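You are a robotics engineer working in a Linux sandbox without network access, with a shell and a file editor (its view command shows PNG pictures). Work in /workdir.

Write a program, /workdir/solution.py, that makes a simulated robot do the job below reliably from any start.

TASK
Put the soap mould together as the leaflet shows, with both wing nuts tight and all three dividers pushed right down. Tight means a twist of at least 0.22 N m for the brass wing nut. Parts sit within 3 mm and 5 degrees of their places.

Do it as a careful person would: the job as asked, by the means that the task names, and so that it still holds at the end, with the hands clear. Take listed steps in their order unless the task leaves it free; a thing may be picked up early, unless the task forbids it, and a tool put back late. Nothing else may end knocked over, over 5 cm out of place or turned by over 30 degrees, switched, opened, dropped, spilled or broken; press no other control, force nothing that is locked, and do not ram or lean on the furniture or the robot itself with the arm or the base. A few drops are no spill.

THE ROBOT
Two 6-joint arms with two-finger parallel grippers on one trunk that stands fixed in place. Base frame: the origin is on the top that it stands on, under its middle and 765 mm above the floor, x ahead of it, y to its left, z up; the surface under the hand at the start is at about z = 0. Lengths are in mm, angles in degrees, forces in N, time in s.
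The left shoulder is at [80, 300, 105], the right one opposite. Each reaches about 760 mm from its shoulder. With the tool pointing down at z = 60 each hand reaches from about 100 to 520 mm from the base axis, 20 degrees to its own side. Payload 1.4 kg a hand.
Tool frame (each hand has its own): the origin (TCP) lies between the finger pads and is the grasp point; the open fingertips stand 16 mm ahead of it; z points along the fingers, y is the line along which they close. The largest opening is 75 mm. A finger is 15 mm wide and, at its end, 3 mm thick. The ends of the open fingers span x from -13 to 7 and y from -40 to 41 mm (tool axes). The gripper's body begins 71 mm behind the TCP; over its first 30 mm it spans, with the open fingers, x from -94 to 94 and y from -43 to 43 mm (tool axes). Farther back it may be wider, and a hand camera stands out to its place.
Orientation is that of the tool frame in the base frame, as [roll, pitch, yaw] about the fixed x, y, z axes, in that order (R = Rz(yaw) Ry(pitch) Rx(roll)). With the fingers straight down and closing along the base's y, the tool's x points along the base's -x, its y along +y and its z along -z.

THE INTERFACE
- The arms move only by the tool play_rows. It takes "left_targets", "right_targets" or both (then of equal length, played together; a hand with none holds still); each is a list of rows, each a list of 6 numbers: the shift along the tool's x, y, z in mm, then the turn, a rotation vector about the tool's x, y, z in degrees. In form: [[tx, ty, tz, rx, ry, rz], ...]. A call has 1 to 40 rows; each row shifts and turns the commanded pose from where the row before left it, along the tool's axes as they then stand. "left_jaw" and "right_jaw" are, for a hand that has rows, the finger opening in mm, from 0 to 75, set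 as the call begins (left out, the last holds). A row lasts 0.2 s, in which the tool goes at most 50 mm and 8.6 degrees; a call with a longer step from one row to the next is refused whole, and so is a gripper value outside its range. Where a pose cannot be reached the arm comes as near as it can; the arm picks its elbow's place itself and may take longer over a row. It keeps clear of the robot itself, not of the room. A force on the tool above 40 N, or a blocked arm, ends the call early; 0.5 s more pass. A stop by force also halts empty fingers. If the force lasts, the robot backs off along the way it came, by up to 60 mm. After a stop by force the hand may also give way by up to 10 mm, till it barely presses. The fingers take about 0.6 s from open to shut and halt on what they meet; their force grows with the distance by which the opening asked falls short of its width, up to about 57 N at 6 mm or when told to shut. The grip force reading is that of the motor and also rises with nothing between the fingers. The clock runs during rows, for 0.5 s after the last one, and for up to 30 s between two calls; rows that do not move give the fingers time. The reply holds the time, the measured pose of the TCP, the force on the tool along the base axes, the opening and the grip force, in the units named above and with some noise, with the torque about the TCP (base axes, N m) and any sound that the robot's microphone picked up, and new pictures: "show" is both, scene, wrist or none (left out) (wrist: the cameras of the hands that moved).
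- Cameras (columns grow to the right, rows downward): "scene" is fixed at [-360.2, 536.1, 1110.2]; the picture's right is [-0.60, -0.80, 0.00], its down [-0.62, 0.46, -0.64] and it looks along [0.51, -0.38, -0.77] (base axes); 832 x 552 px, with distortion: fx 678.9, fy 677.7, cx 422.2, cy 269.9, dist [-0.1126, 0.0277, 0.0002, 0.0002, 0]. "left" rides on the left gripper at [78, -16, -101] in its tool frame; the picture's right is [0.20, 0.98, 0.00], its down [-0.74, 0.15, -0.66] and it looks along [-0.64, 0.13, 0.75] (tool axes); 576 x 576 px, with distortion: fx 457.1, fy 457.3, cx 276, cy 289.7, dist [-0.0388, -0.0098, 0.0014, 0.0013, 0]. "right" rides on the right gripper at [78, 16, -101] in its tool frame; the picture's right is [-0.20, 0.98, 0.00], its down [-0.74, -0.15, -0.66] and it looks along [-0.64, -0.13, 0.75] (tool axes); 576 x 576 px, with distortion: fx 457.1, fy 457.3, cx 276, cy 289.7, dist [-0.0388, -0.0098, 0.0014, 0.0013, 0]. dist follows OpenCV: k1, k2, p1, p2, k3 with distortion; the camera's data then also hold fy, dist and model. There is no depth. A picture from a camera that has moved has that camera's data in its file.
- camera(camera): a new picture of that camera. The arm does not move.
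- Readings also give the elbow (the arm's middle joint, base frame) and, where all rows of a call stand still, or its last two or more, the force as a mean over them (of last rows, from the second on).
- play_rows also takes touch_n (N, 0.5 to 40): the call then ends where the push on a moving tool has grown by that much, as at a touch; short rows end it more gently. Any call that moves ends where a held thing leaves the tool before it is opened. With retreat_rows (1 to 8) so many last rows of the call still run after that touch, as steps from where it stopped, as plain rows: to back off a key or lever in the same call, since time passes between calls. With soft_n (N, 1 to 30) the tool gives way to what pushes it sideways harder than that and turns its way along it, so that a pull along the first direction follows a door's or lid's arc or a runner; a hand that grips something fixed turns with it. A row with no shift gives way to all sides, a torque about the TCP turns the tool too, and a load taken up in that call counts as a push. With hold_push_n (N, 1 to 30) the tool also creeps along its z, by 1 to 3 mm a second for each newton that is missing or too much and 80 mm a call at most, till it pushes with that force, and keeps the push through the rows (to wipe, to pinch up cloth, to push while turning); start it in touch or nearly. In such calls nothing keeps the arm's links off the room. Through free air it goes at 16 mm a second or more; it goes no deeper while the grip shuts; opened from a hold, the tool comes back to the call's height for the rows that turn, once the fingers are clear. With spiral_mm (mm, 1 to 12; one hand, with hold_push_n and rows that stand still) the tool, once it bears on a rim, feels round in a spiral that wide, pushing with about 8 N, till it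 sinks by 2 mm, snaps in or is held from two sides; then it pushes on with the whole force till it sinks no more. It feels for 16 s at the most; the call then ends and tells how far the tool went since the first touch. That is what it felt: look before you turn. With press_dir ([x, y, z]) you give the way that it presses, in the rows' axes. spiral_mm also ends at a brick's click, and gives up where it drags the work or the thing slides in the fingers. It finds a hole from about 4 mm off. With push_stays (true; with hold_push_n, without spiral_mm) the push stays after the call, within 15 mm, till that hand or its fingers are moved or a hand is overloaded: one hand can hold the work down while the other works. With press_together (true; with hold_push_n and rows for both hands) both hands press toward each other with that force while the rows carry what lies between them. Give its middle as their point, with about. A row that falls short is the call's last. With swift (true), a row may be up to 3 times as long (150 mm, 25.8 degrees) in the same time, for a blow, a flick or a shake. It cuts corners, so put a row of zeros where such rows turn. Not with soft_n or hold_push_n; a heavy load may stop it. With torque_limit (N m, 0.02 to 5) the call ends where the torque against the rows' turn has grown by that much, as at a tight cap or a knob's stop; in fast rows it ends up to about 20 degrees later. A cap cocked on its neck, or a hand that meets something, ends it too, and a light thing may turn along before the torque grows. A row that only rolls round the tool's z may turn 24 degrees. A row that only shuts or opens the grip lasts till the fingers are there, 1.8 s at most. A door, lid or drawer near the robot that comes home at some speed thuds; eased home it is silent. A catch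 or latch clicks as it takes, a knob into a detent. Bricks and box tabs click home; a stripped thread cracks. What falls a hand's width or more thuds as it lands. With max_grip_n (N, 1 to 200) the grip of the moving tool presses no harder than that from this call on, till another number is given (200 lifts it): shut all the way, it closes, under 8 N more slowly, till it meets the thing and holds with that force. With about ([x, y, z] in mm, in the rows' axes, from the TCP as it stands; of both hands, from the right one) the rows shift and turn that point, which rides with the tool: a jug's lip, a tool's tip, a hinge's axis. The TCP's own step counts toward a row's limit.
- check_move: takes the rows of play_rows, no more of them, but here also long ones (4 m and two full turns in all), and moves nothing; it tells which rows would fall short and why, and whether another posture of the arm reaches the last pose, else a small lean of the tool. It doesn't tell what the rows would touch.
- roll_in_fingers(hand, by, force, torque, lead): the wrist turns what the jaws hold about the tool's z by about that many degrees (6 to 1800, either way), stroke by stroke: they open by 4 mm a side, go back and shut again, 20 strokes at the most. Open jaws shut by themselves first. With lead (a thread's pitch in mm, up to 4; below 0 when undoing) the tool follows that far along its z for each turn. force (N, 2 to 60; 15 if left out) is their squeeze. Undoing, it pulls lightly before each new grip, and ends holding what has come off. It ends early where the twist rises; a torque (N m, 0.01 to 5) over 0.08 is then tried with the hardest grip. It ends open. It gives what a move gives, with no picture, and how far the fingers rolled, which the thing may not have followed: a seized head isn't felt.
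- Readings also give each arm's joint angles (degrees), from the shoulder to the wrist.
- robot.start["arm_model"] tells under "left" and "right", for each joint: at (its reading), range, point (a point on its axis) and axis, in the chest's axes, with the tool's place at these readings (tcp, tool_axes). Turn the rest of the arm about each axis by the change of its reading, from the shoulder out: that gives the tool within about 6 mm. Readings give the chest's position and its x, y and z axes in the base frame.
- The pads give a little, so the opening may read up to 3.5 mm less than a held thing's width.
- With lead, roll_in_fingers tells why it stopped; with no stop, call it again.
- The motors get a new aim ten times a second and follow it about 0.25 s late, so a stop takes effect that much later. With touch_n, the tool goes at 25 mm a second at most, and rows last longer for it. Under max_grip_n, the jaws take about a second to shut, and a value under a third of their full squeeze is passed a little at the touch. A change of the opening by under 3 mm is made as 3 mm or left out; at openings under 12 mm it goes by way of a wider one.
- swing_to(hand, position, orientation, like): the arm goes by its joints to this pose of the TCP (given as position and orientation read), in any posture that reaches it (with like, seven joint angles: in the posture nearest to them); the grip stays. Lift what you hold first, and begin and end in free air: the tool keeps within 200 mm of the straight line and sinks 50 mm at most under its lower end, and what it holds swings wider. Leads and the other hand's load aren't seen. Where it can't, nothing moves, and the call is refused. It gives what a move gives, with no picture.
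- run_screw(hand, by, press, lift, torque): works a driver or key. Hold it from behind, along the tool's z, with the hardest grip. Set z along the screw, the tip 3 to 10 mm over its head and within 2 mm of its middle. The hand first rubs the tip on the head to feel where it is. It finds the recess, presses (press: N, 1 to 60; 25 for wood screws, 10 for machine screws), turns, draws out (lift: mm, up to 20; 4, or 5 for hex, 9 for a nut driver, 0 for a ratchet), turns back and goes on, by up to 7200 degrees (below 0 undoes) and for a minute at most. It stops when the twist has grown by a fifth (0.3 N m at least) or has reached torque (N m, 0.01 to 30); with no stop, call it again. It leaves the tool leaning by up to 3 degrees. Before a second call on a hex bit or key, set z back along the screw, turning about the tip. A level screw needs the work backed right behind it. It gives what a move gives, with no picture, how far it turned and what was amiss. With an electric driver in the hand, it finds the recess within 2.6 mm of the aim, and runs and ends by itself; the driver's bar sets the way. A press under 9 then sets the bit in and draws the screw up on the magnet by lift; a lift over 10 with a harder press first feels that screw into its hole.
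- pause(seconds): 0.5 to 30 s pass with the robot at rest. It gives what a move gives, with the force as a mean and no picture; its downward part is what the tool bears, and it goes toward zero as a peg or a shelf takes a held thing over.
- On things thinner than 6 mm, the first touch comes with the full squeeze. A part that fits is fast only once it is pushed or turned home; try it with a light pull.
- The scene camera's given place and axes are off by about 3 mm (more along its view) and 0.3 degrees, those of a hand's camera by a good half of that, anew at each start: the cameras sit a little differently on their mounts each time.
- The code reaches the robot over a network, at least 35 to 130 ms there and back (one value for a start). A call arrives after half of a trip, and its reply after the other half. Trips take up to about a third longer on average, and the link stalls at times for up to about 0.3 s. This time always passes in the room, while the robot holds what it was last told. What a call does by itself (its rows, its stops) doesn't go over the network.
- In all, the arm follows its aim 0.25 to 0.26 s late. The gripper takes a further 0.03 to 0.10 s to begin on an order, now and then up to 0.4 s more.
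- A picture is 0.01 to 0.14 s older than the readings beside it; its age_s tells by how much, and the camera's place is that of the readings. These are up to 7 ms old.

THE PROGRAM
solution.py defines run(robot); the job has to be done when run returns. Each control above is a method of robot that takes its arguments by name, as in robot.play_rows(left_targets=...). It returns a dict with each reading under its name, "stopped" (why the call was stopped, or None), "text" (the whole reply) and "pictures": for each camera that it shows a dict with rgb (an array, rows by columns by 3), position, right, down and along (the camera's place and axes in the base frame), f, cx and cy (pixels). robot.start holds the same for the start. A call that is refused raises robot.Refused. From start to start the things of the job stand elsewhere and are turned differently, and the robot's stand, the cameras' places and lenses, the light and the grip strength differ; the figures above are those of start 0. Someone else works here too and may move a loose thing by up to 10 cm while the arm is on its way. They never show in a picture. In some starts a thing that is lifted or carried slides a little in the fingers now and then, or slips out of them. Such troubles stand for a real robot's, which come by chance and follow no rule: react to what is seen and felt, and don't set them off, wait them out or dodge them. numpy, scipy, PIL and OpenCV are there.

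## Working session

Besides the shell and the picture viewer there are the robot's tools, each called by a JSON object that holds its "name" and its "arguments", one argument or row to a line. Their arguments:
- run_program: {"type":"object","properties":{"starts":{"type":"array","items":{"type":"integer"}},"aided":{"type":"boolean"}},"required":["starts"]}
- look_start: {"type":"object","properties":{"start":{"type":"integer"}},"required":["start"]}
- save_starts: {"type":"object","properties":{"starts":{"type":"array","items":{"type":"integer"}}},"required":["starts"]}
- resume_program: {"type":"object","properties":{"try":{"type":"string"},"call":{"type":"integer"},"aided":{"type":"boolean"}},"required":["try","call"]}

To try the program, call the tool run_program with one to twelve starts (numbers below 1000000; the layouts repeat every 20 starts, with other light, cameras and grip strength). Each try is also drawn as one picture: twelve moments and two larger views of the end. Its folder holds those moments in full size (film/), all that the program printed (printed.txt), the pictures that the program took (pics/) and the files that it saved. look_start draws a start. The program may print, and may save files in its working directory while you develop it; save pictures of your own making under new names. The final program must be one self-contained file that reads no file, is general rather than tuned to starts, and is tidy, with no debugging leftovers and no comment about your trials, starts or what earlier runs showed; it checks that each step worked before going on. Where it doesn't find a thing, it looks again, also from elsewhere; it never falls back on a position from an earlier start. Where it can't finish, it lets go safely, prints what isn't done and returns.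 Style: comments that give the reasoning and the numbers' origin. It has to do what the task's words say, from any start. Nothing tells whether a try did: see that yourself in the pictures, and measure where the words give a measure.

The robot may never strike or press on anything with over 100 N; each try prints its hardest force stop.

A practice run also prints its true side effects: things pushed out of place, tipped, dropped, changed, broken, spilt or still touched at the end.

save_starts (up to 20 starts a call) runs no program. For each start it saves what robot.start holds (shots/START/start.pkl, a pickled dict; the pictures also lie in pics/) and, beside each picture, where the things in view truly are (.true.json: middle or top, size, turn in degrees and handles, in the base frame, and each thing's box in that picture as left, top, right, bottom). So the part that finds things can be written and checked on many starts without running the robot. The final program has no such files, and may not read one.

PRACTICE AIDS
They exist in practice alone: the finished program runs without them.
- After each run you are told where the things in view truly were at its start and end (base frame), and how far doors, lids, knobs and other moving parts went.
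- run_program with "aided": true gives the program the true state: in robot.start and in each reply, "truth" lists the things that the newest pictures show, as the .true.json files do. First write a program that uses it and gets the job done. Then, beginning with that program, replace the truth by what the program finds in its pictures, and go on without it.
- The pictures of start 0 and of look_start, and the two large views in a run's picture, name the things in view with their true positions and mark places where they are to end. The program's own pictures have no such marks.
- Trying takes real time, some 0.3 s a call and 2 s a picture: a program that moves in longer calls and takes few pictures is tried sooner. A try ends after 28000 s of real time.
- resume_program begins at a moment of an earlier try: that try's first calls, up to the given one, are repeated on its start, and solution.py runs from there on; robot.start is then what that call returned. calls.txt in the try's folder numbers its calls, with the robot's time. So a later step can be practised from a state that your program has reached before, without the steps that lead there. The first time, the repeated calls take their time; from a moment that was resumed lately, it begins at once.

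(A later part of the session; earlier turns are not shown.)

{"name": "run_program", "arguments": {
  "starts": [41,61,62,63,66,69,71,73,74,75,78,79],
  "aided": true
}}

```text
start 41: the program ran to its end; ended at 1118 s after 799 calls; force stops 3, the hardest at 48 N; side effects: none; picture: runs/041_start41/film.png
truly, at the start (base frame, mm): soap mould base middle [318.0, 54.0, 46.0], turned -90.0 degrees; soap mould side middle [357.0, 398.0, 38.0], turned -1.0 degrees; soap mould end middle [387.0, -165.0, 36.0], turned -90.0 degrees; short soap divider middle [286.0, -305.0, 42.0], turned 0.0 degrees; soap mould side middle [356.0, 328.0, 38.0], turned -1.0 degrees; soap mould end middle [387.0, -235.0, 36.0], turned -90.0 degrees; short soap divider middle [411.0, -305.0, 42.0], turned 0.0 degrees; long soap divider middle [356.0, 258.0, 42.0], turned -1.0 degrees; brass wing nut middle [226.0, -175.0, 17.0], turned -88.0 degrees; brass wing nut middle [218.0, -264.0, 17.0], turned 167.0 degrees; left soap mould parts board middle [356.0, 328.0, 12.0], turned -91.0 degrees; right soap mould parts board middle [347.0, -227.0, 12.0], turned -90.0 degrees; soap mould leaflet middle [593.0, 45.0, 133.0], turned -90.0 degrees
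truly, at the end (base frame, mm): soap mould base middle [316.0, 52.0, 46.0], turned -91.0 degrees; soap mould side middle [265.0, 52.0, 47.0], turned -91.0 degrees; soap mould end middle [319.0, 164.0, 49.0], turned 89.0 degrees; short soap divider middle [284.0, -306.0, 42.0], turned 0.0 degrees; soap mould side middle [367.0, 50.0, 47.0], turned -91.0 degrees; soap mould end middle [314.0, -61.0, 48.0], turned -91.0 degrees; short soap divider middle [406.0, -306.0, 42.0], turned 0.0 degrees; long soap divider middle [356.0, 258.0, 42.0], turned -1.0 degrees; brass wing nut middle [313.0, -70.0, 87.0], turned -74.0 degrees; brass wing nut middle [124.0, -318.0, 8.0], turned -152.0 degrees; left soap mould parts board middle [356.0, 328.0, 12.0], turned -91.0 degrees; right soap mould parts board middle [341.0, -228.0, 12.0], turned -90.0 degrees; soap mould leaflet middle [593.0, 45.0, 133.0], turned -90.0 degrees
Giving up: the nut can't be fitted.
Not done: nut 2, long 1, short 2, short 1.

start 61: the program ran to its end; ended at 943 s after 626 calls; force stops 0; side effects: none; picture: runs/041_start61/film.png
truly, at the start (base frame, mm): soap mould base middle [318.0, 54.0, 46.0], turned -90.0 degrees; soap mould side middle [357.0, 398.0, 38.0], turned -1.0 degrees; soap mould end middle [387.0, -165.0, 36.0], turned -90.0 degrees; short soap divider middle [286.0, -305.0, 42.0], turned 0.0 degrees; soap mould side middle [356.0, 328.0, 38.0], turned -1.0 degrees; soap mould end middle [387.0, -235.0, 36.0], turned -90.0 degrees; short soap divider middle [411.0, -305.0, 42.0], turned 0.0 degrees; long soap divider middle [356.0, 258.0, 42.0], turned -1.0 degrees; brass wing nut middle [226.0, -175.0, 17.0], turned -88.0 degrees; brass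 wing nut middle [218.0, -264.0, 17.0], turned 167.0 degrees; left soap mould parts board middle [356.0, 328.0, 12.0], turned -91.0 degrees; right soap mould parts board middle [347.0, -227.0, 12.0], turned -90.0 degrees; soap mould leaflet middle [593.0, 45.0, 133.0], turned -90.0 degrees
truly, at the end (base frame, mm): soap mould base middle [318.0, 51.0, 46.0], turned -93.0 degrees; soap mould side middle [268.0, 54.0, 46.0], turned -93.0 degrees; soap mould end middle [325.0, 163.0, 48.0], turned 87.0 degrees; short soap divider middle [317.0, 20.0, 54.0], turned -3.0 degrees; soap mould side middle [369.0, 48.0, 46.0], turned -93.0 degrees; soap mould end middle [312.0, -61.0, 48.0], turned -93.0 degrees; short soap divider middle [321.0, 82.0, 54.0], turned -3.0 degrees; long soap divider middle [319.0, 51.0, 54.0], turned -93.0 degrees; brass wing nut middle [311.0, -70.0, 87.0], turned -11.0 degrees; brass wing nut middle [326.0, 173.0, 87.0], turned -162.0 degrees; left soap mould parts board middle [356.0, 328.0, 12.0], turned -91.0 degrees; right soap mould parts board middle [347.0, -227.0, 12.0], turned -90.0 degrees; soap mould leaflet middle [593.0, 45.0, 133.0], turned -90.0 degrees
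The mould is together.

start 62: the program ran to its end; ended at 857 s after 614 calls; force stops 0; side effects: none; picture: runs/041_start62/film.png
truly, at the start (base frame, mm): soap mould base middle [308.0, 56.0, 46.0], turned -90.0 degrees; soap mould side middle [336.0, 406.0, 38.0], turned 0.0 degrees; soap mould end middle [373.0, -152.0, 36.0], turned -87.0 degrees; short soap divider middle [282.0, -297.0, 42.0], turned 3.0 degrees; soap mould side middle [336.0, 336.0, 38.0], turned 0.0 degrees; soap mould end middle [378.0, -222.0, 36.0], turned -87.0 degrees; short soap divider middle [407.0, -290.0, 42.0], turned 3.0 degrees; long soap divider middle [337.0, 266.0, 42.0], turned 0.0 degrees; brass wing nut middle [238.0, -157.0, 20.0], turned -87.0 degrees; brass wing nut middle [212.0, -254.0, 17.0], turned -36.0 degrees; left soap mould parts board middle [336.0, 336.0, 12.0], turned -90.0 degrees; right soap mould parts board middle [337.0, -216.0, 12.0], turned -87.0 degrees; soap mould leaflet middle [578.0, 57.0, 133.0], turned -89.0 degrees
truly, at the end (base frame, mm): soap mould base middle [309.0, 56.0, 46.0], turned -91.0 degrees; soap mould side middle [361.0, 55.0, 46.0], turned -91.0 degrees; soap mould end middle [311.0, 168.0, 48.0], turned 89.0 degrees; short soap divider middle [309.0, 25.0, 54.0], turned -1.0 degrees; soap mould side middle [258.0, 56.0, 46.0], turned -91.0 degrees; soap mould end middle [308.0, -57.0, 48.0], turned -91.0 degrees; short soap divider middle [310.0, 87.0, 54.0], turned -1.0 degrees; long soap divider middle [309.0, 56.0, 54.0], turned -91.0 degrees; brass wing nut middle [307.0, -66.0, 87.0], turned -140.0 degrees; brass wing nut middle [311.0, 178.0, 87.0], turned 2.0 degrees; left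 soap mould parts board middle [336.0, 336.0, 12.0], turned -90.0 degrees; right soap mould parts board middle [337.0, -216.0, 12.0], turned -87.0 degrees; soap mould leaflet middle [578.0, 57.0, 133.0], turned -89.0 degrees
The mould is together.

start 63: the program ran to its end; ended at 917 s after 635 calls; force stops 0; side effects: none; picture: runs/041_start63/film.png
truly, at the start (base frame, mm): soap mould base middle [266.0, 25.0, 46.0], turned -90.0 degrees; soap mould side middle [302.0, 372.0, 38.0], turned 1.0 degrees; soap mould end middle [335.0, -170.0, 36.0], turned -85.0 degrees; short soap divider middle [224.0, -333.0, 42.0], turned 0.0 degrees; soap mould side middle [304.0, 302.0, 38.0], turned 1.0 degrees; soap mould end middle [324.0, -264.0, 36.0], turned -90.0 degrees; short soap divider middle [349.0, -334.0, 42.0], turned 0.0 degrees; long soap divider middle [305.0, 232.0, 42.0], turned 1.0 degrees; brass wing nut middle [178.0, -157.0, 17.0], turned 118.0 degrees; brass wing nut middle [209.0, -283.0, 17.0], turned -95.0 degrees; left soap mould parts board middle [303.0, 302.0, 12.0], turned -89.0 degrees; right soap mould parts board middle [285.0, -255.0, 12.0], turned -90.0 degrees; soap mould leaflet middle [549.0, 27.0, 133.0], turned -88.0 degrees
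truly, at the end (base frame, mm): soap mould base middle [272.0, 25.0, 46.0], turned -91.0 degrees; soap mould side middle [221.0, 26.0, 46.0], turned -91.0 degrees; soap mould end middle [274.0, 138.0, 48.0], turned 89.0 degrees; short soap divider middle [271.0, -7.0, 54.0], turned 179.0 degrees; soap mould side middle [323.0, 24.0, 46.0], turned -91.0 degrees; soap mould end middle [269.0, -88.0, 48.0], turned -91.0 degrees; short soap divider middle [273.0, 55.0, 54.0], turned -1.0 degrees; long soap divider middle [272.0, 24.0, 54.0], turned -91.0 degrees; brass wing nut middle [275.0, 147.0, 87.0], turned -75.0 degrees; brass wing nut middle [270.0, -97.0, 87.0], turned -137.0 degrees; left soap mould parts board middle [303.0, 302.0, 12.0], turned -89.0 degrees; right soap mould parts board middle [285.0, -255.0, 12.0], turned -90.0 degrees; soap mould leaflet middle [549.0, 27.0, 133.0], turned -88.0 degrees
The mould is together.

start 66: the program ran to its end; ended at 980 s after 643 calls; force stops 0; side effects: none; picture: runs/041_start66/film.png
truly, at the start (base frame, mm): soap mould base middle [251.0, 83.0, 46.0], turned -83.0 degrees; soap mould side middle [261.0, 432.0, 38.0], turned 2.0 degrees; soap mould end middle [319.0, -135.0, 36.0], turned -88.0 degrees; short soap divider middle [224.0, -278.0, 42.0], turned 2.0 degrees; soap mould side middle [263.0, 362.0, 38.0], turned 2.0 degrees; soap mould end middle [322.0, -205.0, 36.0], turned -88.0 degrees; short soap divider middle [349.0, -274.0, 42.0], turned 2.0 degrees; long soap divider middle [266.0, 292.0, 42.0], turned 2.0 degrees; brass wing nut middle [151.0, -113.0, 16.0], turned 103.0 degrees; left soap mould parts board middle [263.0, 362.0, 12.0], turned -88.0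 degrees; right soap mould parts board middle [281.0, -198.0, 12.0], turned -88.0 degrees; soap mould leaflet middle [512.0, 90.0, 133.0], turned -87.0 degrees
truly, at the end (base frame, mm): soap mould base middle [255.0, 81.0, 46.0], turned -83.0 degrees; soap mould side middle [306.0, 87.0, 46.0], turned -83.0 degrees; soap mould end middle [241.0, 192.0, 48.0], turned 97.0 degrees; short soap divider middle [252.0, 112.0, 54.0], turned -173.0 degrees; soap mould side middle [205.0, 75.0, 46.0], turned -83.0 degrees; soap mould end middle [269.0, -31.0, 48.0], turned -83.0 degrees; short soap divider middle [260.0, 51.0, 54.0], turned 7.0 degrees; long soap divider middle [256.0, 81.0, 54.0], turned -83.0 degrees; brass wing nut middle [240.0, 202.0, 87.0], turned -1.0 degrees; brass wing nut middle [271.0, -40.0, 87.0], turned -46.0 degrees; left soap mould parts board middle [263.0, 362.0, 12.0], turned -88.0 degrees; right soap mould parts board middle [281.0, -198.0, 12.0], turned -88.0 degrees; soap mould leaflet middle [512.0, 90.0, 133.0], turned -87.0 degrees
The mould is together.

start 69: the program ran to its end; ended at 1078 s after 774 calls; force stops 2, the hardest at 42 N; side effects: none; picture: runs/041_start69/film.png
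truly, at the start (base frame, mm): soap mould base middle [252.0, 104.0, 46.0], turned -93.0 degrees; soap mould side middle [298.0, 452.0, 38.0], turned -3.0 degrees; soap mould end middle [312.0, -118.0, 36.0], turned -93.0 degrees; short soap divider middle [205.0, -253.0, 42.0], turned -3.0 degrees; soap mould side middle [295.0, 382.0, 38.0], turned -3.0 degrees; soap mould end middle [309.0, -188.0, 36.0], turned -93.0 degrees; short soap divider middle [330.0, -258.0, 42.0], turned -3.0 degrees; long soap divider middle [292.0, 312.0, 42.0], turned -3.0 degrees; brass wing nut middle [145.0, -70.0, 17.0], turned 160.0 degrees; brass wing nut middle [164.0, -201.0, 17.0], turned -179.0 degrees; left soap mould parts board middle [295.0, 382.0, 12.0], turned -93.0 degrees; right soap mould parts board middle [269.0, -177.0, 12.0], turned -93.0 degrees; soap mould leaflet middle [522.0, 91.0, 133.0], turned -92.0 degrees
truly, at the end (base frame, mm): soap mould base middle [248.0, 103.0, 46.0], turned -95.0 degrees; soap mould side middle [197.0, 107.0, 46.0], turned -95.0 degrees; soap mould end middle [238.0, -9.0, 48.0], turned -95.0 degrees; short soap divider middle [245.0, 72.0, 54.0], turned 175.0 degrees; soap mould side middle [299.0, 98.0, 46.0], turned -95.0 degrees; soap mould end middle [258.0, 215.0, 48.0], turned 85.0 degrees; short soap divider middle [251.0, 134.0, 54.0], turned -5.0 degrees; long soap divider middle [248.0, 103.0, 54.0], turned -95.0 degrees; brass wing nut middle [259.0, 224.0, 87.0], turned -50.0 degrees; brass wing nut middle [237.0, -19.0, 87.0], turned -51.0 degrees; left soap mould parts board middle [295.0, 382.0, 12.0], turned -93.0 degrees; right soap mould parts board middle [269.0, -177.0, 12.0], turned -93.0 degrees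; soap mould leaflet middle [522.0, 91.0, 133.0], turned -92.0 degrees
The mould is together.

start 71: the program ran to its end; ended at 968 s after 688 calls; force stops 1, the hardest at 41 N; side effects: none; picture: runs/041_start71/film.png
truly, at the start (base frame, mm): soap mould base middle [312.0, 69.0, 46.0], turned -98.0 degrees; soap mould side middle [392.0, 411.0, 38.0], turned -8.0 degrees; soap mould end middle [351.0, -158.0, 36.0], turned -98.0 degrees; soap mould side middle [382.0, 342.0, 38.0], turned -8.0 degrees; soap mould end middle [341.0, -227.0, 36.0], turned -98.0 degrees; short soap divider middle [356.0, -299.0, 42.0], turned -8.0 degrees; long soap divider middle [372.0, 272.0, 42.0], turned -8.0 degrees; brass wing nut middle [240.0, -138.0, 17.0], turned 62.0 degrees; brass wing nut middle [207.0, -209.0, 20.0], turned -98.0 degrees; left soap mould parts board middle [381.0, 342.0, 12.0], turned -98.0 degrees; right soap mould parts board middle [302.0, -213.0, 12.0], turned -98.0 degrees; soap mould leaflet middle [580.0, 30.0, 133.0], turned -97.0 degrees
truly, at the end (base frame, mm): soap mould base middle [314.0, 69.0, 46.0], turned -100.0 degrees; soap mould side middle [364.0, 60.0, 46.0], turned -100.0 degrees; soap mould end middle [332.0, 179.0, 48.0], turned 80.0 degrees; short soap divider middle [309.0, 38.0, 54.0], turned 171.0 degrees; soap mould side middle [264.0, 77.0, 46.0], turned -100.0 degrees; soap mould end middle [295.0, -42.0, 48.0], turned -100.0 degrees; short soap divider middle [319.0, 99.0, 54.0], turned -10.0 degrees; long soap divider middle [314.0, 68.0, 54.0], turned -99.0 degrees; brass wing nut middle [334.0, 189.0, 87.0], turned -123.0 degrees; brass wing nut middle [293.0, -51.0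, 87.0], turned 168.0 degrees; left soap mould parts board middle [381.0, 342.0, 12.0], turned -98.0 degrees; right soap mould parts board middle [302.0, -213.0, 12.0], turned -98.0 degrees; soap mould leaflet middle [580.0, 30.0, 133.0], turned -97.0 degrees
The mould is together.

start 73: the program ran to its end; ended at 1036 s after 741 calls; force stops 1, the hardest at 40 N; side effects: none; picture: runs/041_start73/film.png
truly, at the start (base frame, mm): soap mould base middle [256.0, 128.0, 46.0], turned -89.0 degrees; soap mould side middle [288.0, 486.0, 38.0], turned 3.0 degrees; soap mould end middle [319.0, -78.0, 36.0], turned -88.0 degrees; short soap divider middle [223.0, -220.0, 42.0], turned 2.0 degrees; soap mould side middle [292.0, 416.0, 38.0], turned 3.0 degrees; soap mould end middle [321.0, -148.0, 36.0], turned -88.0 degrees; short soap divider middle [348.0, -217.0, 42.0], turned 2.0 degrees; long soap divider middle [295.0, 346.0, 42.0], turned 3.0 degrees; brass wing nut middle [171.0, -77.0, 17.0], turned -142.0 degrees; brass wing nut middle [167.0, -161.0, 17.0], turned 43.0 degrees; left soap mould parts board middle [291.0, 416.0, 12.0], turned -87.0 degrees; soap mould leaflet middle [546.0, 148.0, 133.0], turned -86.0 degrees; right soap mould parts board middle [280.0, -141.0, 12.0], turned -88.0 degrees
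truly, at the end (base frame, mm): soap mould base middle [257.0, 127.0, 46.0], turned -89.0 degrees; soap mould side middle [206.0, 126.0, 46.0], turned -88.0 degrees; soap mould end middle [261.0, 15.0, 48.0], turned -89.0 degrees; short soap divider middle [259.0, 96.0, 54.0], turned -179.0 degrees; soap mould side middle [308.0, 128.0, 46.0], turned -88.0 degrees; soap mould end middle [254.0, 239.0, 48.0], turned 91.0 degrees; short soap divider middle [256.0, 158.0, 54.0], turned 1.0 degrees; long soap divider middle [257.0, 126.0, 54.0], turned -88.0 degrees; brass wing nut middle [261.0, 5.0, 87.0], turned 178.0 degrees; brass wing nut middle [254.0, 249.0, 87.0], turned 51.0 degrees; left soap mould parts board middle [291.0, 416.0, 12.0], turned -87.0 degrees; soap mould leaflet middle [546.0, 148.0, 133.0], turned -86.0 degrees; right soap mould parts board middle [281.0, -141.0, 12.0], turned -88.0 degrees
The mould is together.

start 74: the program ran to its end; ended at 1013 s after 678 calls; force stops 0; side effects: none; picture: runs/041_start74/film.png
truly, at the start (base frame, mm): soap mould base middle [289.0, 106.0, 46.0], turned -94.0 degrees; soap mould side middle [384.0, 443.0, 38.0], turned -4.0 degrees; soap mould end middle [349.0, -118.0, 36.0], turned -93.0 degrees; soap mould side middle [379.0, 373.0, 38.0], turned -4.0 degrees; soap mould end middle [345.0, -187.0, 36.0], turned -93.0 degrees; short soap divider middle [366.0, -258.0, 42.0], turned -3.0 degrees; long soap divider middle [374.0, 303.0, 42.0], turned -4.0 degrees; brass wing nut middle [214.0, -107.0, 20.0], turned -93.0 degrees; brass wing nut middle [203.0, -202.0, 17.0], turned -116.0 degrees; left soap mould parts board middle [379.0, 373.0, 12.0], turned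 -94.0 degrees; right soap mould parts board middle [305.0, -177.0, 12.0], turned -93.0 degrees; soap mould leaflet middle [599.0, 77.0, 133.0], turned -93.0 degrees
truly, at the end (base frame, mm): soap mould base middle [292.0, 107.0, 46.0], turned -95.0 degrees; soap mould side middle [343.0, 102.0, 46.0], turned -95.0 degrees; soap mould end middle [282.0, -5.0, 48.0], turned -95.0 degrees; short soap divider middle [289.0, 76.0, 54.0], turned 175.0 degrees; soap mould side middle [241.0, 111.0, 46.0], turned -95.0 degrees; soap mould end middle [303.0, 219.0, 48.0], turned 85.0 degrees; short soap divider middle [295.0, 138.0, 54.0], turned -5.0 degrees; long soap divider middle [292.0, 107.0, 54.0], turned 85.0 degrees; brass wing nut middle [281.0, -14.0, 87.0], turned 141.0 degrees; brass wing nut middle [303.0, 229.0, 87.0], turned -27.0 degrees; left soap mould parts board middle [379.0, 373.0, 12.0], turned -94.0 degrees; right soap mould parts board middle [305.0, -177.0, 12.0], turned -93.0 degrees; soap mould leaflet middle [599.0, 77.0, 133.0], turned -93.0 degrees
The mould is together.

start 75: the program ran to its end; ended at 1043 s after 706 calls; force stops 0; side effects: none; picture: runs/041_start75/film.png
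truly, at the start (base frame, mm): soap mould base middle [295.0, 93.0, 46.0], turned -95.0 degrees; soap mould side middle [386.0, 433.0, 38.0], turned -7.0 degrees; soap mould end middle [345.0, -132.0, 36.0], turned -95.0 degrees; short soap divider middle [233.0, -262.0, 42.0], turned -5.0 degrees; soap mould side middle [378.0, 363.0, 38.0], turned -7.0 degrees; soap mould end middle [338.0, -201.0, 36.0], turned -95.0 degrees; short soap divider middle [357.0, -273.0, 42.0], turned -5.0 degrees; long soap divider middle [370.0, 294.0, 42.0], turned -7.0 degrees; brass wing nut middle [201.0, -92.0, 17.0], turned -153.0 degrees; left soap mould parts board middle [378.0, 363.0, 12.0], turned -97.0 degrees; right soap mould parts board middle [299.0, -189.0, 12.0], turned -95.0 degrees; soap mould leaflet middle [584.0, 57.0, 133.0], turned -96.0 degrees
truly, at the end (base frame, mm): soap mould base middle [293.0, 95.0, 46.0], turned -95.0 degrees; soap mould side middle [344.0, 90.0, 46.0], turned -95.0 degrees; soap mould end middle [283.0, -18.0, 48.0], turned -95.0 degrees; short soap divider middle [295.0, 124.0, 54.0], turned 175.0 degrees; soap mould side middle [242.0, 99.0, 46.0], turned -95.0 degrees; soap mould end middle [303.0, 206.0, 48.0], turned 85.0 degrees; short soap divider middle [290.0, 63.0, 54.0], turned -5.0 degrees; long soap divider middle [293.0, 94.0, 54.0], turned -95.0 degrees; brass wing nut middle [282.0, -27.0, 87.0], turned -53.0 degrees; brass wing nut middle [305.0, 216.0, 87.0], turned -166.0 degrees; left soap mould parts board middle [378.0, 363.0, 12.0], turned -97.0 degrees; right soap mould parts board middle [299.0, -189.0, 12.0], turned -95.0 degrees; soap mould leaflet middle [584.0, 57.0, 133.0], turned -96.0 degrees
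The mould is together.

start 78: the program ran to its end; ended at 959 s after 661 calls; force stops 0; side effects: none; picture: runs/041_start78/film.png
truly, at the start (base frame, mm): soap mould base middle [305.0, 80.0, 46.0], turned -97.0 degrees; soap mould side middle [375.0, 424.0, 38.0], turned -7.0 degrees; soap mould end middle [349.0, -145.0, 36.0], turned -97.0 degrees; short soap divider middle [233.0, -272.0, 42.0], turned -7.0 degrees; soap mould side middle [367.0, 355.0, 38.0], turned -7.0 degrees; soap mould end middle [340.0, -215.0, 36.0], turned -97.0 degrees; short soap divider middle [357.0, -287.0, 42.0], turned -7.0 degrees; long soap divider middle [359.0, 285.0, 42.0], turned -7.0 degrees; brass wing nut middle [160.0, -108.0, 9.0], turned -96.0 degrees; brass wing nut middle [233.0, -166.0, 17.0], turned 101.0 degrees; left soap mould parts board middle [367.0, 355.0, 12.0], turned -97.0 degrees; right soap mould parts board middle [302.0, -202.0, 12.0], turned -97.0 degrees; soap mould leaflet middle [573.0, 48.0, 133.0], turned -96.0 degrees
truly, at the end (base frame, mm): soap mould base middle [305.0, 81.0, 46.0], turned -96.0 degrees; soap mould side middle [356.0, 74.0, 46.0], turned -96.0 degrees; soap mould end middle [294.0, -31.0, 48.0], turned -96.0 degrees; short soap divider middle [303.0, 49.0, 54.0], turned 174.0 degrees; soap mould side middle [255.0, 86.0, 46.0], turned -96.0 degrees; soap mould end middle [318.0, 192.0, 48.0], turned 84.0 degrees; short soap divider middle [309.0, 111.0, 54.0], turned -6.0 degrees; long soap divider middle [306.0, 80.0, 54.0], turned -96.0 degrees; brass wing nut middle [319.0, 202.0, 87.0], turned -27.0 degrees; brass wing nut middle [292.0, -41.0, 87.0], turned -94.0 degrees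; left soap mould parts board middle [367.0, 355.0, 12.0], turned -97.0 degrees; right soap mould parts board middle [302.0, -202.0, 12.0], turned -97.0 degrees; soap mould leaflet middle [573.0, 48.0, 133.0], turned -96.0 degrees
The mould is together.

start 79: the program ran to its end; ended at 886 s after 611 calls; force stops 0; side effects: none; picture: runs/041_start79/film.png
truly, at the start (base frame, mm): soap mould base middle [286.0, 79.0, 46.0], turned -95.0 degrees; soap mould side middle [346.0, 417.0, 38.0], turned -4.0 degrees; soap mould end middle [336.0, -146.0, 36.0], turned -95.0 degrees; short soap divider middle [224.0, -276.0, 42.0], turned -5.0 degrees; soap mould side middle [341.0, 347.0, 38.0], turned -4.0 degrees; soap mould end middle [330.0, -215.0, 36.0], turned -95.0 degrees; short soap divider middle [349.0, -287.0, 42.0], turned -5.0 degrees; long soap divider middle [336.0, 277.0, 42.0], turned -4.0 degrees; brass wing nut middle [160.0, -139.0, 17.0], turned 161.0 degrees; brass wing nut middle [202.0, -210.0, 17.0], turned 11.0 degrees; left soap mould parts board middle [341.0, 347.0, 12.0], turned -94.0 degrees; right soap mould parts board middle [291.0, -203.0, 12.0], turned -95.0 degrees; soap mould leaflet middle [561.0, 51.0, 133.0], turned -93.0 degrees
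truly, at the end (base frame, mm): soap mould base middle [288.0, 78.0, 46.0], turned -94.0 degrees; soap mould side middle [339.0, 75.0, 46.0], turned -94.0 degrees; soap mould end middle [281.0, -34.0, 48.0], turned -94.0 degrees; short soap divider middle [286.0, 47.0, 54.0], turned 177.0 degrees; soap mould side middle [238.0, 81.0, 46.0], turned -94.0 degrees; soap mould end middle [295.0, 190.0, 48.0], turned 86.0 degrees; short soap divider middle [291.0, 108.0, 54.0], turned -4.0 degrees; long soap divider middle [288.0, 78.0, 54.0], turned -94.0 degrees; brass wing nut middle [296.0, 200.0, 87.0], turned -98.0 degrees; brass wing nut middle [281.0, -43.0, 87.0], turned 0.0 degrees; left soap mould parts board middle [341.0, 347.0, 12.0], turned -94.0 degrees; right soap mould parts board middle [291.0, -203.0, 12.0], turned -95.0 degrees; soap mould leaflet middle [561.0, 51.0, 133.0], turned -93.0 degrees
The mould is together.
```

```bash
cd /workdir; bash dev/sm.sh 041 | sed -E 's/( \([0-9]+ moved [a-z]+\))+/ (m)/g'; grep -E " push |TROUBLE|found|carry|STOPPED|MOVED|gripped" runs/041_start41/log.txt | awk '$1>360' | cut -c1-190 | head -70
```

```text
41:  Lsi0. Lsi0. Ren2. Ren14_ Len1. Rnu7 [238 right arm fell short] Rnu26w10/18>w44/60.T02 PUSH@375 [377 right arm finds no free way] PUSH@377 [379 right arm finds no free way] PUSH@379 PUSH@464 [466 right arm finds no free way] PUSH@466 PUSH@486 {498 the force on the tool passed its limit at 43 N (th} [498 right arm was stopped: stopped in] PUSH@510 {522 the force on the tool passed its limit at 46 N (th} [522 right arm was stopped: stopped in] PUSH@534 PUSH@557 PUSH@590 {598 the force on the tool passed its limit at 48 N (th} [598 right arm was stopped: stopped in] PUSH@613 [644 way to bring the nut to] [662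 way to bring the nut to] [675 way to bring the nut to] [681 way to bring the nut to] [687 way to bring the nut to] [693 way to bring the nut to] [706 way to bring the nut to] [712 way to bring the nut to] [718 way to bring the nut to] [724 way to bring the nut to] [741 way to bring the
61:  Lsi0. Lsi0. Ren2. Ren14_ Len1. Rnu23w44/14>w17/66.T02 PUSH@337 [338 right arm would come too near] PUSH@338 [339 right arm would come too near] PUSH@339 [344 right arm fell short] PUSH@344 Rnu30w10/30>w44/58.T02 Llo0.P Rsh7. Rsh4.PP 943s 2836s
62:  Lsi0. Lsi0. Ren2. Ren14_ Len1. Rnu0w44/11.T02 Rnu24w44/20>w17/95.T02 Llo0.P Rsh6.1 Rsh5.3PP 857s 2732s
63:  Lsi0. Lsi0. Ren2. Ren15_ Len2. Rnu25w10/2>w44/57.T02 Rnu24w10/1>w44/51.T02 Llo0.P Rsh6. Rsh10.1PPP 917s 2843s
66:  (m) Lsi0w12/0. Lsi0. Ren2. Ren15_ Len2. Rnu24w44/30>w16/85.T02 Rnu25w44/33>w17/79.T02 Llo1. (m)P Rsh5. Rsh3.PP 980s 2978s
69:  Lsi0. Lsi0. Ren2. Ren15_ Len2. Lnu10w44/51 [265 nut doesn't go in]_ Rnu0w44/7.T02 Rnu24w10/0>w44/51. {536 the force on the tool passed its limit at 40 N (th} [536 left arm was stopped: stopped in]T02 Llo0.p {621 the force on the tool passed its limit at 42 N (th}P Rsh6.2 Lsh3.2 Rsh7.PPP 1078s 3244s
71:  Lsi0. Lsi0 [148 side doesn't go in].1 Ren2. Ren14_ Len1. Rnu0w44/11.T02 Rnu27w10/12>w44/64.T02 Llo0. {577 the force on the tool passed its limit at 41 N (th}P Rsh14. Rsh7.2PP 968s 2988s
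73:  Lsi0. Lsi0. Ren2. Ren15_ Len2. Rnu21w44/12>w17/50.T02 Rnu30w11/28>w44/69. {489 the force on the tool passed its limit at 40 N (th} [489 left arm was stopped: stopped in]T02 Llo0.P Rsh6. Lsh2.1 Rsh8>>.PPP 1036s 3088s
74:  Lsi0.1 Lsi0. Ren2. Ren14_ Len1. Rnu0w44/12.T02 Rnu25w11/19>w45/62.T02 Llo0 [512 left arm can't reach there]. (m)P Rsh7. Lsh3. Rsh11.PP 1012s 3061s
75:  Lsi0. Lsi0. Ren2. Ren14 (m)_ (m) Len1. Lnu23w44/19>w17/65.T02 Rnu24w10/1>w44/59.T02 Llo0.pP Rsh4.1 Lsh3. Rsh5.2PP 1043s 3117s
78:  Lsi0. Lsi0. Ren2. Ren14_ Len1. Rnu26w10/3>w44/58.T02 Rnu23w44/8>w17/74.T02 Llo0.P Rsh14.1 Rsh6.PP 959s 2911s
79:  Lsi0. Lsi0. Ren2. Ren14_ Len1. Rnu11w44/33.T02 Rnu24w10/2>w44/51.T02 Llo0.P Rsh10. Rsh4.1PP 886s 2759s
375 530s push nut right [217.4 -293.4 26.9 122.0 122.0 10.7] [0.0 102.0 0.0]
377 530s TROUBLE the right arm finds no free way
377 530s push nut right [218.2 -291.3 27.1 120.2 120.2 -0.0] [0.0 62.0 0.0]
379 530s TROUBLE the right arm finds no free way
379 530s push nut right [261.4 -262.4 27.3 120.2 -120.2 -0.0] [-62.0 0.0 0.0]
464 641s found nut [172.9 -271.1 9.9] 91.21
464 641s push nut right [209.4 -280.9 26.7 105.6 -137.6 -12.0] [-35.7 9.6 0.0]
466 641s TROUBLE the right arm finds no free way
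466 641s push nut right [212.1 -269.1 27.1 120.2 -120.2 -0.0] [-37.0 0.0 0.0]
486 678s found nut [148.8 -281.0 5.2] 116.80
486 678s push nut right [187.7 -258.5 20.8 92.6 -120.7 -5.0] [-32.0 -18.5 0.0]
498 701s STOPPED stopped in row 7 (right hand): the force on the tool passed its limit at 43 N (the readings are from after the stop); the commanded pose is now the measured one
498 701s TROUBLE the right arm was stopped: stopped in row 7 (right hand): the force on the tool passed its limit at 43 N (the readings are from after the stop); the commanded pose is now th
510 718s found nut [148.7 -281.0 5.0] 115.16
510 718s push nut right [188.0 -258.3 20.8 92.6 -120.7 -5.0] [-32.0 -18.5 0.0]
522 741s STOPPED stopped in row 8 (right hand): the force on the tool passed its limit at 46 N (the readings are from after the stop); the commanded pose is now the measured one
522 741s TROUBLE the right arm was stopped: stopped in row 8 (right hand): the force on the tool passed its limit at 46 N (the readings are from after the stop); the commanded pose is now th
534 757s found nut [147.9 -280.0 5.8] 113.60
534 757s push nut right [171.5 -239.2 19.7 -43.5 -162.3 40.5] [-18.5 -32.0 0.0]
557 794s found nut [139.0 -288.5 5.6] 117.11
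557 794s push nut right [136.6 -248.6 18.7 -41.1 -153.4 58.9] [9.6 -35.7 0.0]
581 833s found nut [144.9 -304.5 7.9] 115.82
590 845s push nut right [167.6 -332.6 20.8 -76.3 -132.2 9.9] [-18.5 32.0 0.0]
598 858s STOPPED stopped in row 8 (right hand): the force on the tool passed its limit at 48 N (the readings are from after the stop); the commanded pose is now the measured one
598 858s TROUBLE the right arm was stopped: stopped in row 8 (right hand): the force on the tool passed its limit at 48 N (the readings are from after the stop); the commanded pose is now th
613 874s found nut [144.2 -306.4 7.1] 116.39
613 874s push nut right [180.6 -276.2 18.7 -21.3 -161.8 62.1] [-32.0 -18.5 0.0]
644 912s found nut [127.4 -312.9 7.8] 116.14
644 912s TROUBLE no way to bring the nut to its place
662 936s found nut [125.5 -315.4 7.3] 116.41
662 936s TROUBLE no way to bring the nut to its place
675 946s found nut [126.3 -314.3 7.5] 117.59
675 946s TROUBLE no way to bring the nut to its place
681 955s found nut [126.1 -312.0 7.4] 117.32
681 955s TROUBLE no way to bring the nut to its place
687 964s found nut [126.5 -310.9 8.0] 112.68
687 964s TROUBLE no way to bring the nut to its place
693 972s found nut [125.7 -313.8 7.1] 116.75
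693 972s TROUBLE no way to bring the nut to its place
706 982s found nut [127.4 -308.9 7.5] 117.62
706 982s TROUBLE no way to bring the nut to its place
712 991s found nut [126.1 -312.2 7.6] 117.35
712 991s TROUBLE no way to bring the nut to its place
718 999s found nut [126.3 -309.7 8.5] 110.43
718 999s TROUBLE no way to bring the nut to its place
724 1007s found nut [128.4 -306.0 10.5] 114.20
724 1007s TROUBLE no way to bring the nut to its place
741 1031s found nut [128.4 -314.2 7.9] 116.56
741 1031s TROUBLE no way to bring the nut to its place
759 1056s found nut [126.1 -311.4 8.7] 116.38
759 1056s TROUBLE no way to bring the nut to its place
776 1081s found nut [127.6 -318.8 6.0] 116.38
776 1081s TROUBLE no way to bring the nut to its place
794 1107s found nut [126.1 -312.6 8.3] 114.71
794 1107s TROUBLE no way to bring the nut to its place
```

```bash
cd /workdir && ls runs/041_start41/*.pkl | sed 's/.*state_//' | sort -n | tr '\n' ' '; echo; sed -n '/^375/,/^464 641s push/p' runs/041_start41/log.txt | grep -v "see " | cut -c1-170 | head -50; grep -E " push |TROUBLE|found" runs/041_start61/log.txt | cut -c1-150; cat dev/fake.py | head -80
```

```text
runs/041_start41/replies.pkl runs/041_start41/start.pkl 24_survey.pkl 75_hover.pkl 83_side.pkl 108_hover.pkl 117_side.pkl 141_hover.pkl 154_end.pkl 197_end.pkl 219_hover.pkl 232_end.pkl 238_nut_stuck.pkl 275_nut.pkl 289_hover.pkl 298_nut.pkl 375_nut.pkl 377_nut_stuck.pkl 379_nut_stuck.pkl 388_nut.pkl 466_nut_stuck.pkl 475_nut.pkl 498_nut_stuck.pkl 522_nut_stuck.pkl 546_nut.pkl 569_nut.pkl 598_nut_stuck.pkl 629_nut.pkl 644_nut_stuck.pkl 662_nut_stuck.pkl 675_nut_stuck.pkl 681_nut_stuck.pkl 687_nut_stuck.pkl 693_nut_stuck.pkl 706_nut_stuck.pkl 712_nut_stuck.pkl 718_nut_stuck.pkl 724_nut_stuck.pkl 741_nut_stuck.pkl 759_nut_stuck.pkl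 776_nut_stuck.pkl 794_nut_stuck.pkl 
375 530s   wings True -175.83 (15.80 0.51)
375 530s tight 0.02 (15.80 0.51) [317.8 51.9 -0.4 0.1 0.1 88.6]
375 530s CHECKPOINT nut real 1772s
375 530s push nut right [217.4 -293.4 26.9 122.0 122.0 10.7] [0.0 102.0 0.0]
377 530s TROUBLE the right arm finds no free way
377 530s CHECKPOINT nut_stuck real 1780s
377 530s push nut right [218.2 -291.3 27.1 120.2 120.2 -0.0] [0.0 62.0 0.0]
379 530s TROUBLE the right arm finds no free way
379 530s CHECKPOINT nut_stuck real 1789s
379 530s push nut right [261.4 -262.4 27.3 120.2 -120.2 -0.0] [-62.0 0.0 0.0]
388 556s CHECKPOINT nut real 1822s
392 562s   find? nut [170.9 -265.0 20.0] [173.0 -271.0 11.5] 92.28 1 [13.4 11.5 10.7 10.4 8.9]
404 574s   find? nut [173.0 -271.0 11.5] [173.1 -271.9 8.2] 92.58 0 [17.6 17.6 17.0 16.9 16.8]
420 589s   find? nut [170.9 -265.0 20.0] [173.1 -272.0 8.3] 93.10 1 [31.8 31.8 31.6 31.5 31.4]
434 602s   find? nut [173.1 -272.0 8.3] [173.1 -271.9 8.3] 92.63 0 [32.0 32.0 32.0 31.6 31.5]
440 612s   find? nut [170.9 -265.0 20.0] [170.9 -273.8 7.7] 103.96 1 [4.1 3.0 2.1 1.3 1.1]
445 621s   find? nut [170.9 -273.8 7.7] [172.2 -261.7 11.9] 63.86 -1 [-3.3 -3.4 -3.5 -3.5 -3.6]
448 623s   find? nut [170.9 -273.8 7.7] [172.3 -269.2 7.2] 116.50 -2 [-7.0 -7.1 -7.4 -8.1 -8.1]
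451 627s   find? nut [130.0 -300.0 20.0] [173.7 -268.0 9.5] 91.56 1 [9.7 9.1 4.2 -2.3 -3.8]
464 641s   find? nut [173.7 -268.0 9.5] [174.3 -270.0 8.6] 91.96 2 [22.2 22.0 20.9 20.6 20.3]
464 641s found nut [172.9 -271.1 9.9] 91.21
464 641s push nut right [209.4 -280.9 26.7 105.6 -137.6 -12.0] [-35.7 9.6 0.0]
34 39s found nut [281.7 -218.3 15.3] 118.90
48 62s found nut [218.9 -267.4 17.1] 90.42
337 502s push nut right [215.7 -295.4 28.3 122.0 122.0 10.7] [0.0 102.0 0.0]
338 502s TROUBLE the right arm would come too near the robot
338 502s push nut right [216.5 -293.3 28.4 120.2 120.2 -0.0] [0.0 62.0 0.0]
339 502s TROUBLE the right arm would come too near the robot
339 502s push nut right [208.9 -238.3 28.4 -134.9 103.5 1.9] [9.6 -35.7 0.0]
344 520s TROUBLE the right arm fell short
344 520s push nut right [260.6 -266.5 28.3 122.0 -122.0 -10.7] [-62.0 0.0 0.0]
359 541s found nut [168.0 -261.9 9.6] 116.55
# fake.py start [drop kind tilt y]: the whole job on a kinematic stand-in, to catch plain errors
import os; os.environ.setdefault('OPENBLAS_NUM_THREADS','1')
exec(open('/workdir/dev/sim0.py').read())
def dev(*a):
    if a[0] in('TROUBLE','tight') or os.environ.get('V') and a[0].strip() not in('move','stroke','lower'): print(R.n,*[x.round(1) if isinstance(x,np.ndarray) else x for x in a],flush=True)
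class R:
    n=0; width={'left':0,'right':0}; turned=0; seq=''
    class Refused(Exception): pass
    def __init__(s,k):
        s.start=pickle.load(open(f'/workdir/shots/{k}/start.pkl','rb')); s.r=dict(s.start,stopped=None); s.T={}
    def play_rows(s,**kw):
        R.n+=1; s.r['stopped']=None
        for h in('left','right'):
            if h+'_targets' not in kw: continue
            T=s.T.get(h,job.world.limbs[h].read); rows=np.array(kw[h+'_targets']); k=3 if kw.get('swift') else 1
            assert len(rows)<=40 and norm(rows[:,:3],axis=1).max()<=50*k and norm(rows[:,3:],axis=1).max()<=8.6*k,(rows,k)
            for r in rows: T=T@to_pose(r)
            s.T[h]=T; s.r[h+'_position']=T[:3,3]; s.r[h+'_orientation']=Rotation.from_matrix(T[:3,:3]).as_euler('xyz',degrees=True)
            if h+'_jaw' in kw: s.r[h+'_opening']=kw[h+'_jaw'] or R.width[h]-1
            if 'torque_limit' in kw: R.turned+=1
            s.r[h+'_wrist_torque']=[0,0,0.5 if R.turned%5==0 else 0]
            if 'torque_limit' in kw and R.turned%5 in (0,4): s.r['stopped']='torque'
        return s.r
    def check_move(s,**kw): R.n+=1; return {'text':''}
    def camera(s,camera): R.n+=1; return {'pictures':s.start['pictures']}
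    def pause(s,**kw): return s.r
class V:
    def __init__(s,*a): pass
World.view=lambda s,*a:V()
def _see(s,view,watch=()):
    for b in watch:
        if b.parent is s.base and not b.home and not b.fast:
            S=np.concatenate(seats_of(b.kind)); b.place(s.base,S[np.argmin(sum(apart(S,b.relative())))],np.zeros(6))
    return {b:(np.float64(50),np.float64(.7)) for b in s.known()}
World.see=_see
TRUE={}
def _add(s,name,p,near): s.body.place(None,TRUE[s.body],np.zeros(6)); s.views.append(0); return len(s.views)
Hunt.add=_add
_seize,_down,_hover,_run=Job.seize,Job.set_down,Job.hover,Screwing.run
def seize(s,part,hold,*a): R.width[hold.arm.name]=hold.width; R.seq+=' %s%s%.0f'%(hold.arm.name[0].upper(),part.kind[:2],hold.width); return _seize(s,part,hold,*a)
def down(s,arm,place):
    part=arm.load; _down(s,arm,place); m=apply(place,part.shape.middle[None])[0]
    t=tilt_of(place); lay(s.world,part,m[:2],yaw_of(place),0 if t<45 and part.kind in('nut','side','end') else np.sign(place[2,1]+1e-9)*90); TRUE[part]=part.pose()
DROP=sys.argv[2:]
def hover(s,arm,seat):
    r=_hover(s,arm,seat); part=arm.load
    if DROP and DROP[1]==part.kind:
        mode,_,tilt,y=DROP; DROP.clear(); keep=part.parent,part.local; B=s.world.base.pose()
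        lay(s.world,part,apply(B,np.array([[0,float(y),0]]))[0,:2],yaw_of(B)+3,float(tilt)); TRUE[part]=part.pose(); part.place(*keep,np.zeros(6))
        s.robot.r[arm.name+'_opening']=0 if mode=='drop' else 2
    return r

def srun(s): s.note(s.state()[0],3); R.width[s.arm.name]=45.4; s.nut.fast=True; return _run(s)
Job.seize,Job.set_down,Job.hover,Screwing.run=seize,down,hover,srun
for k in map(int,sys.argv[1].split(',')):
    t=time.time(); R.n=0; R.seq=''; DROP[:]=sys.argv[2:]; job=Job(R(k)); w,_=setup(k,'side',90)
    for a,b in zip(job.world.bodies,w.bodies):
        if b.parent is None: a.place(None,b.pose(),np.zeros(6))
        a.known=a.kind!='nut'; TRUE[a]=b.pose()
    job.surveyed=True; Job.survey=lambda s:s.park()
    job.park(); job.run(); print(k,'calls',R.n,'open',job.open_steps(),R.seq,'%.0fs'%(time.time()-t),flush=True)
```

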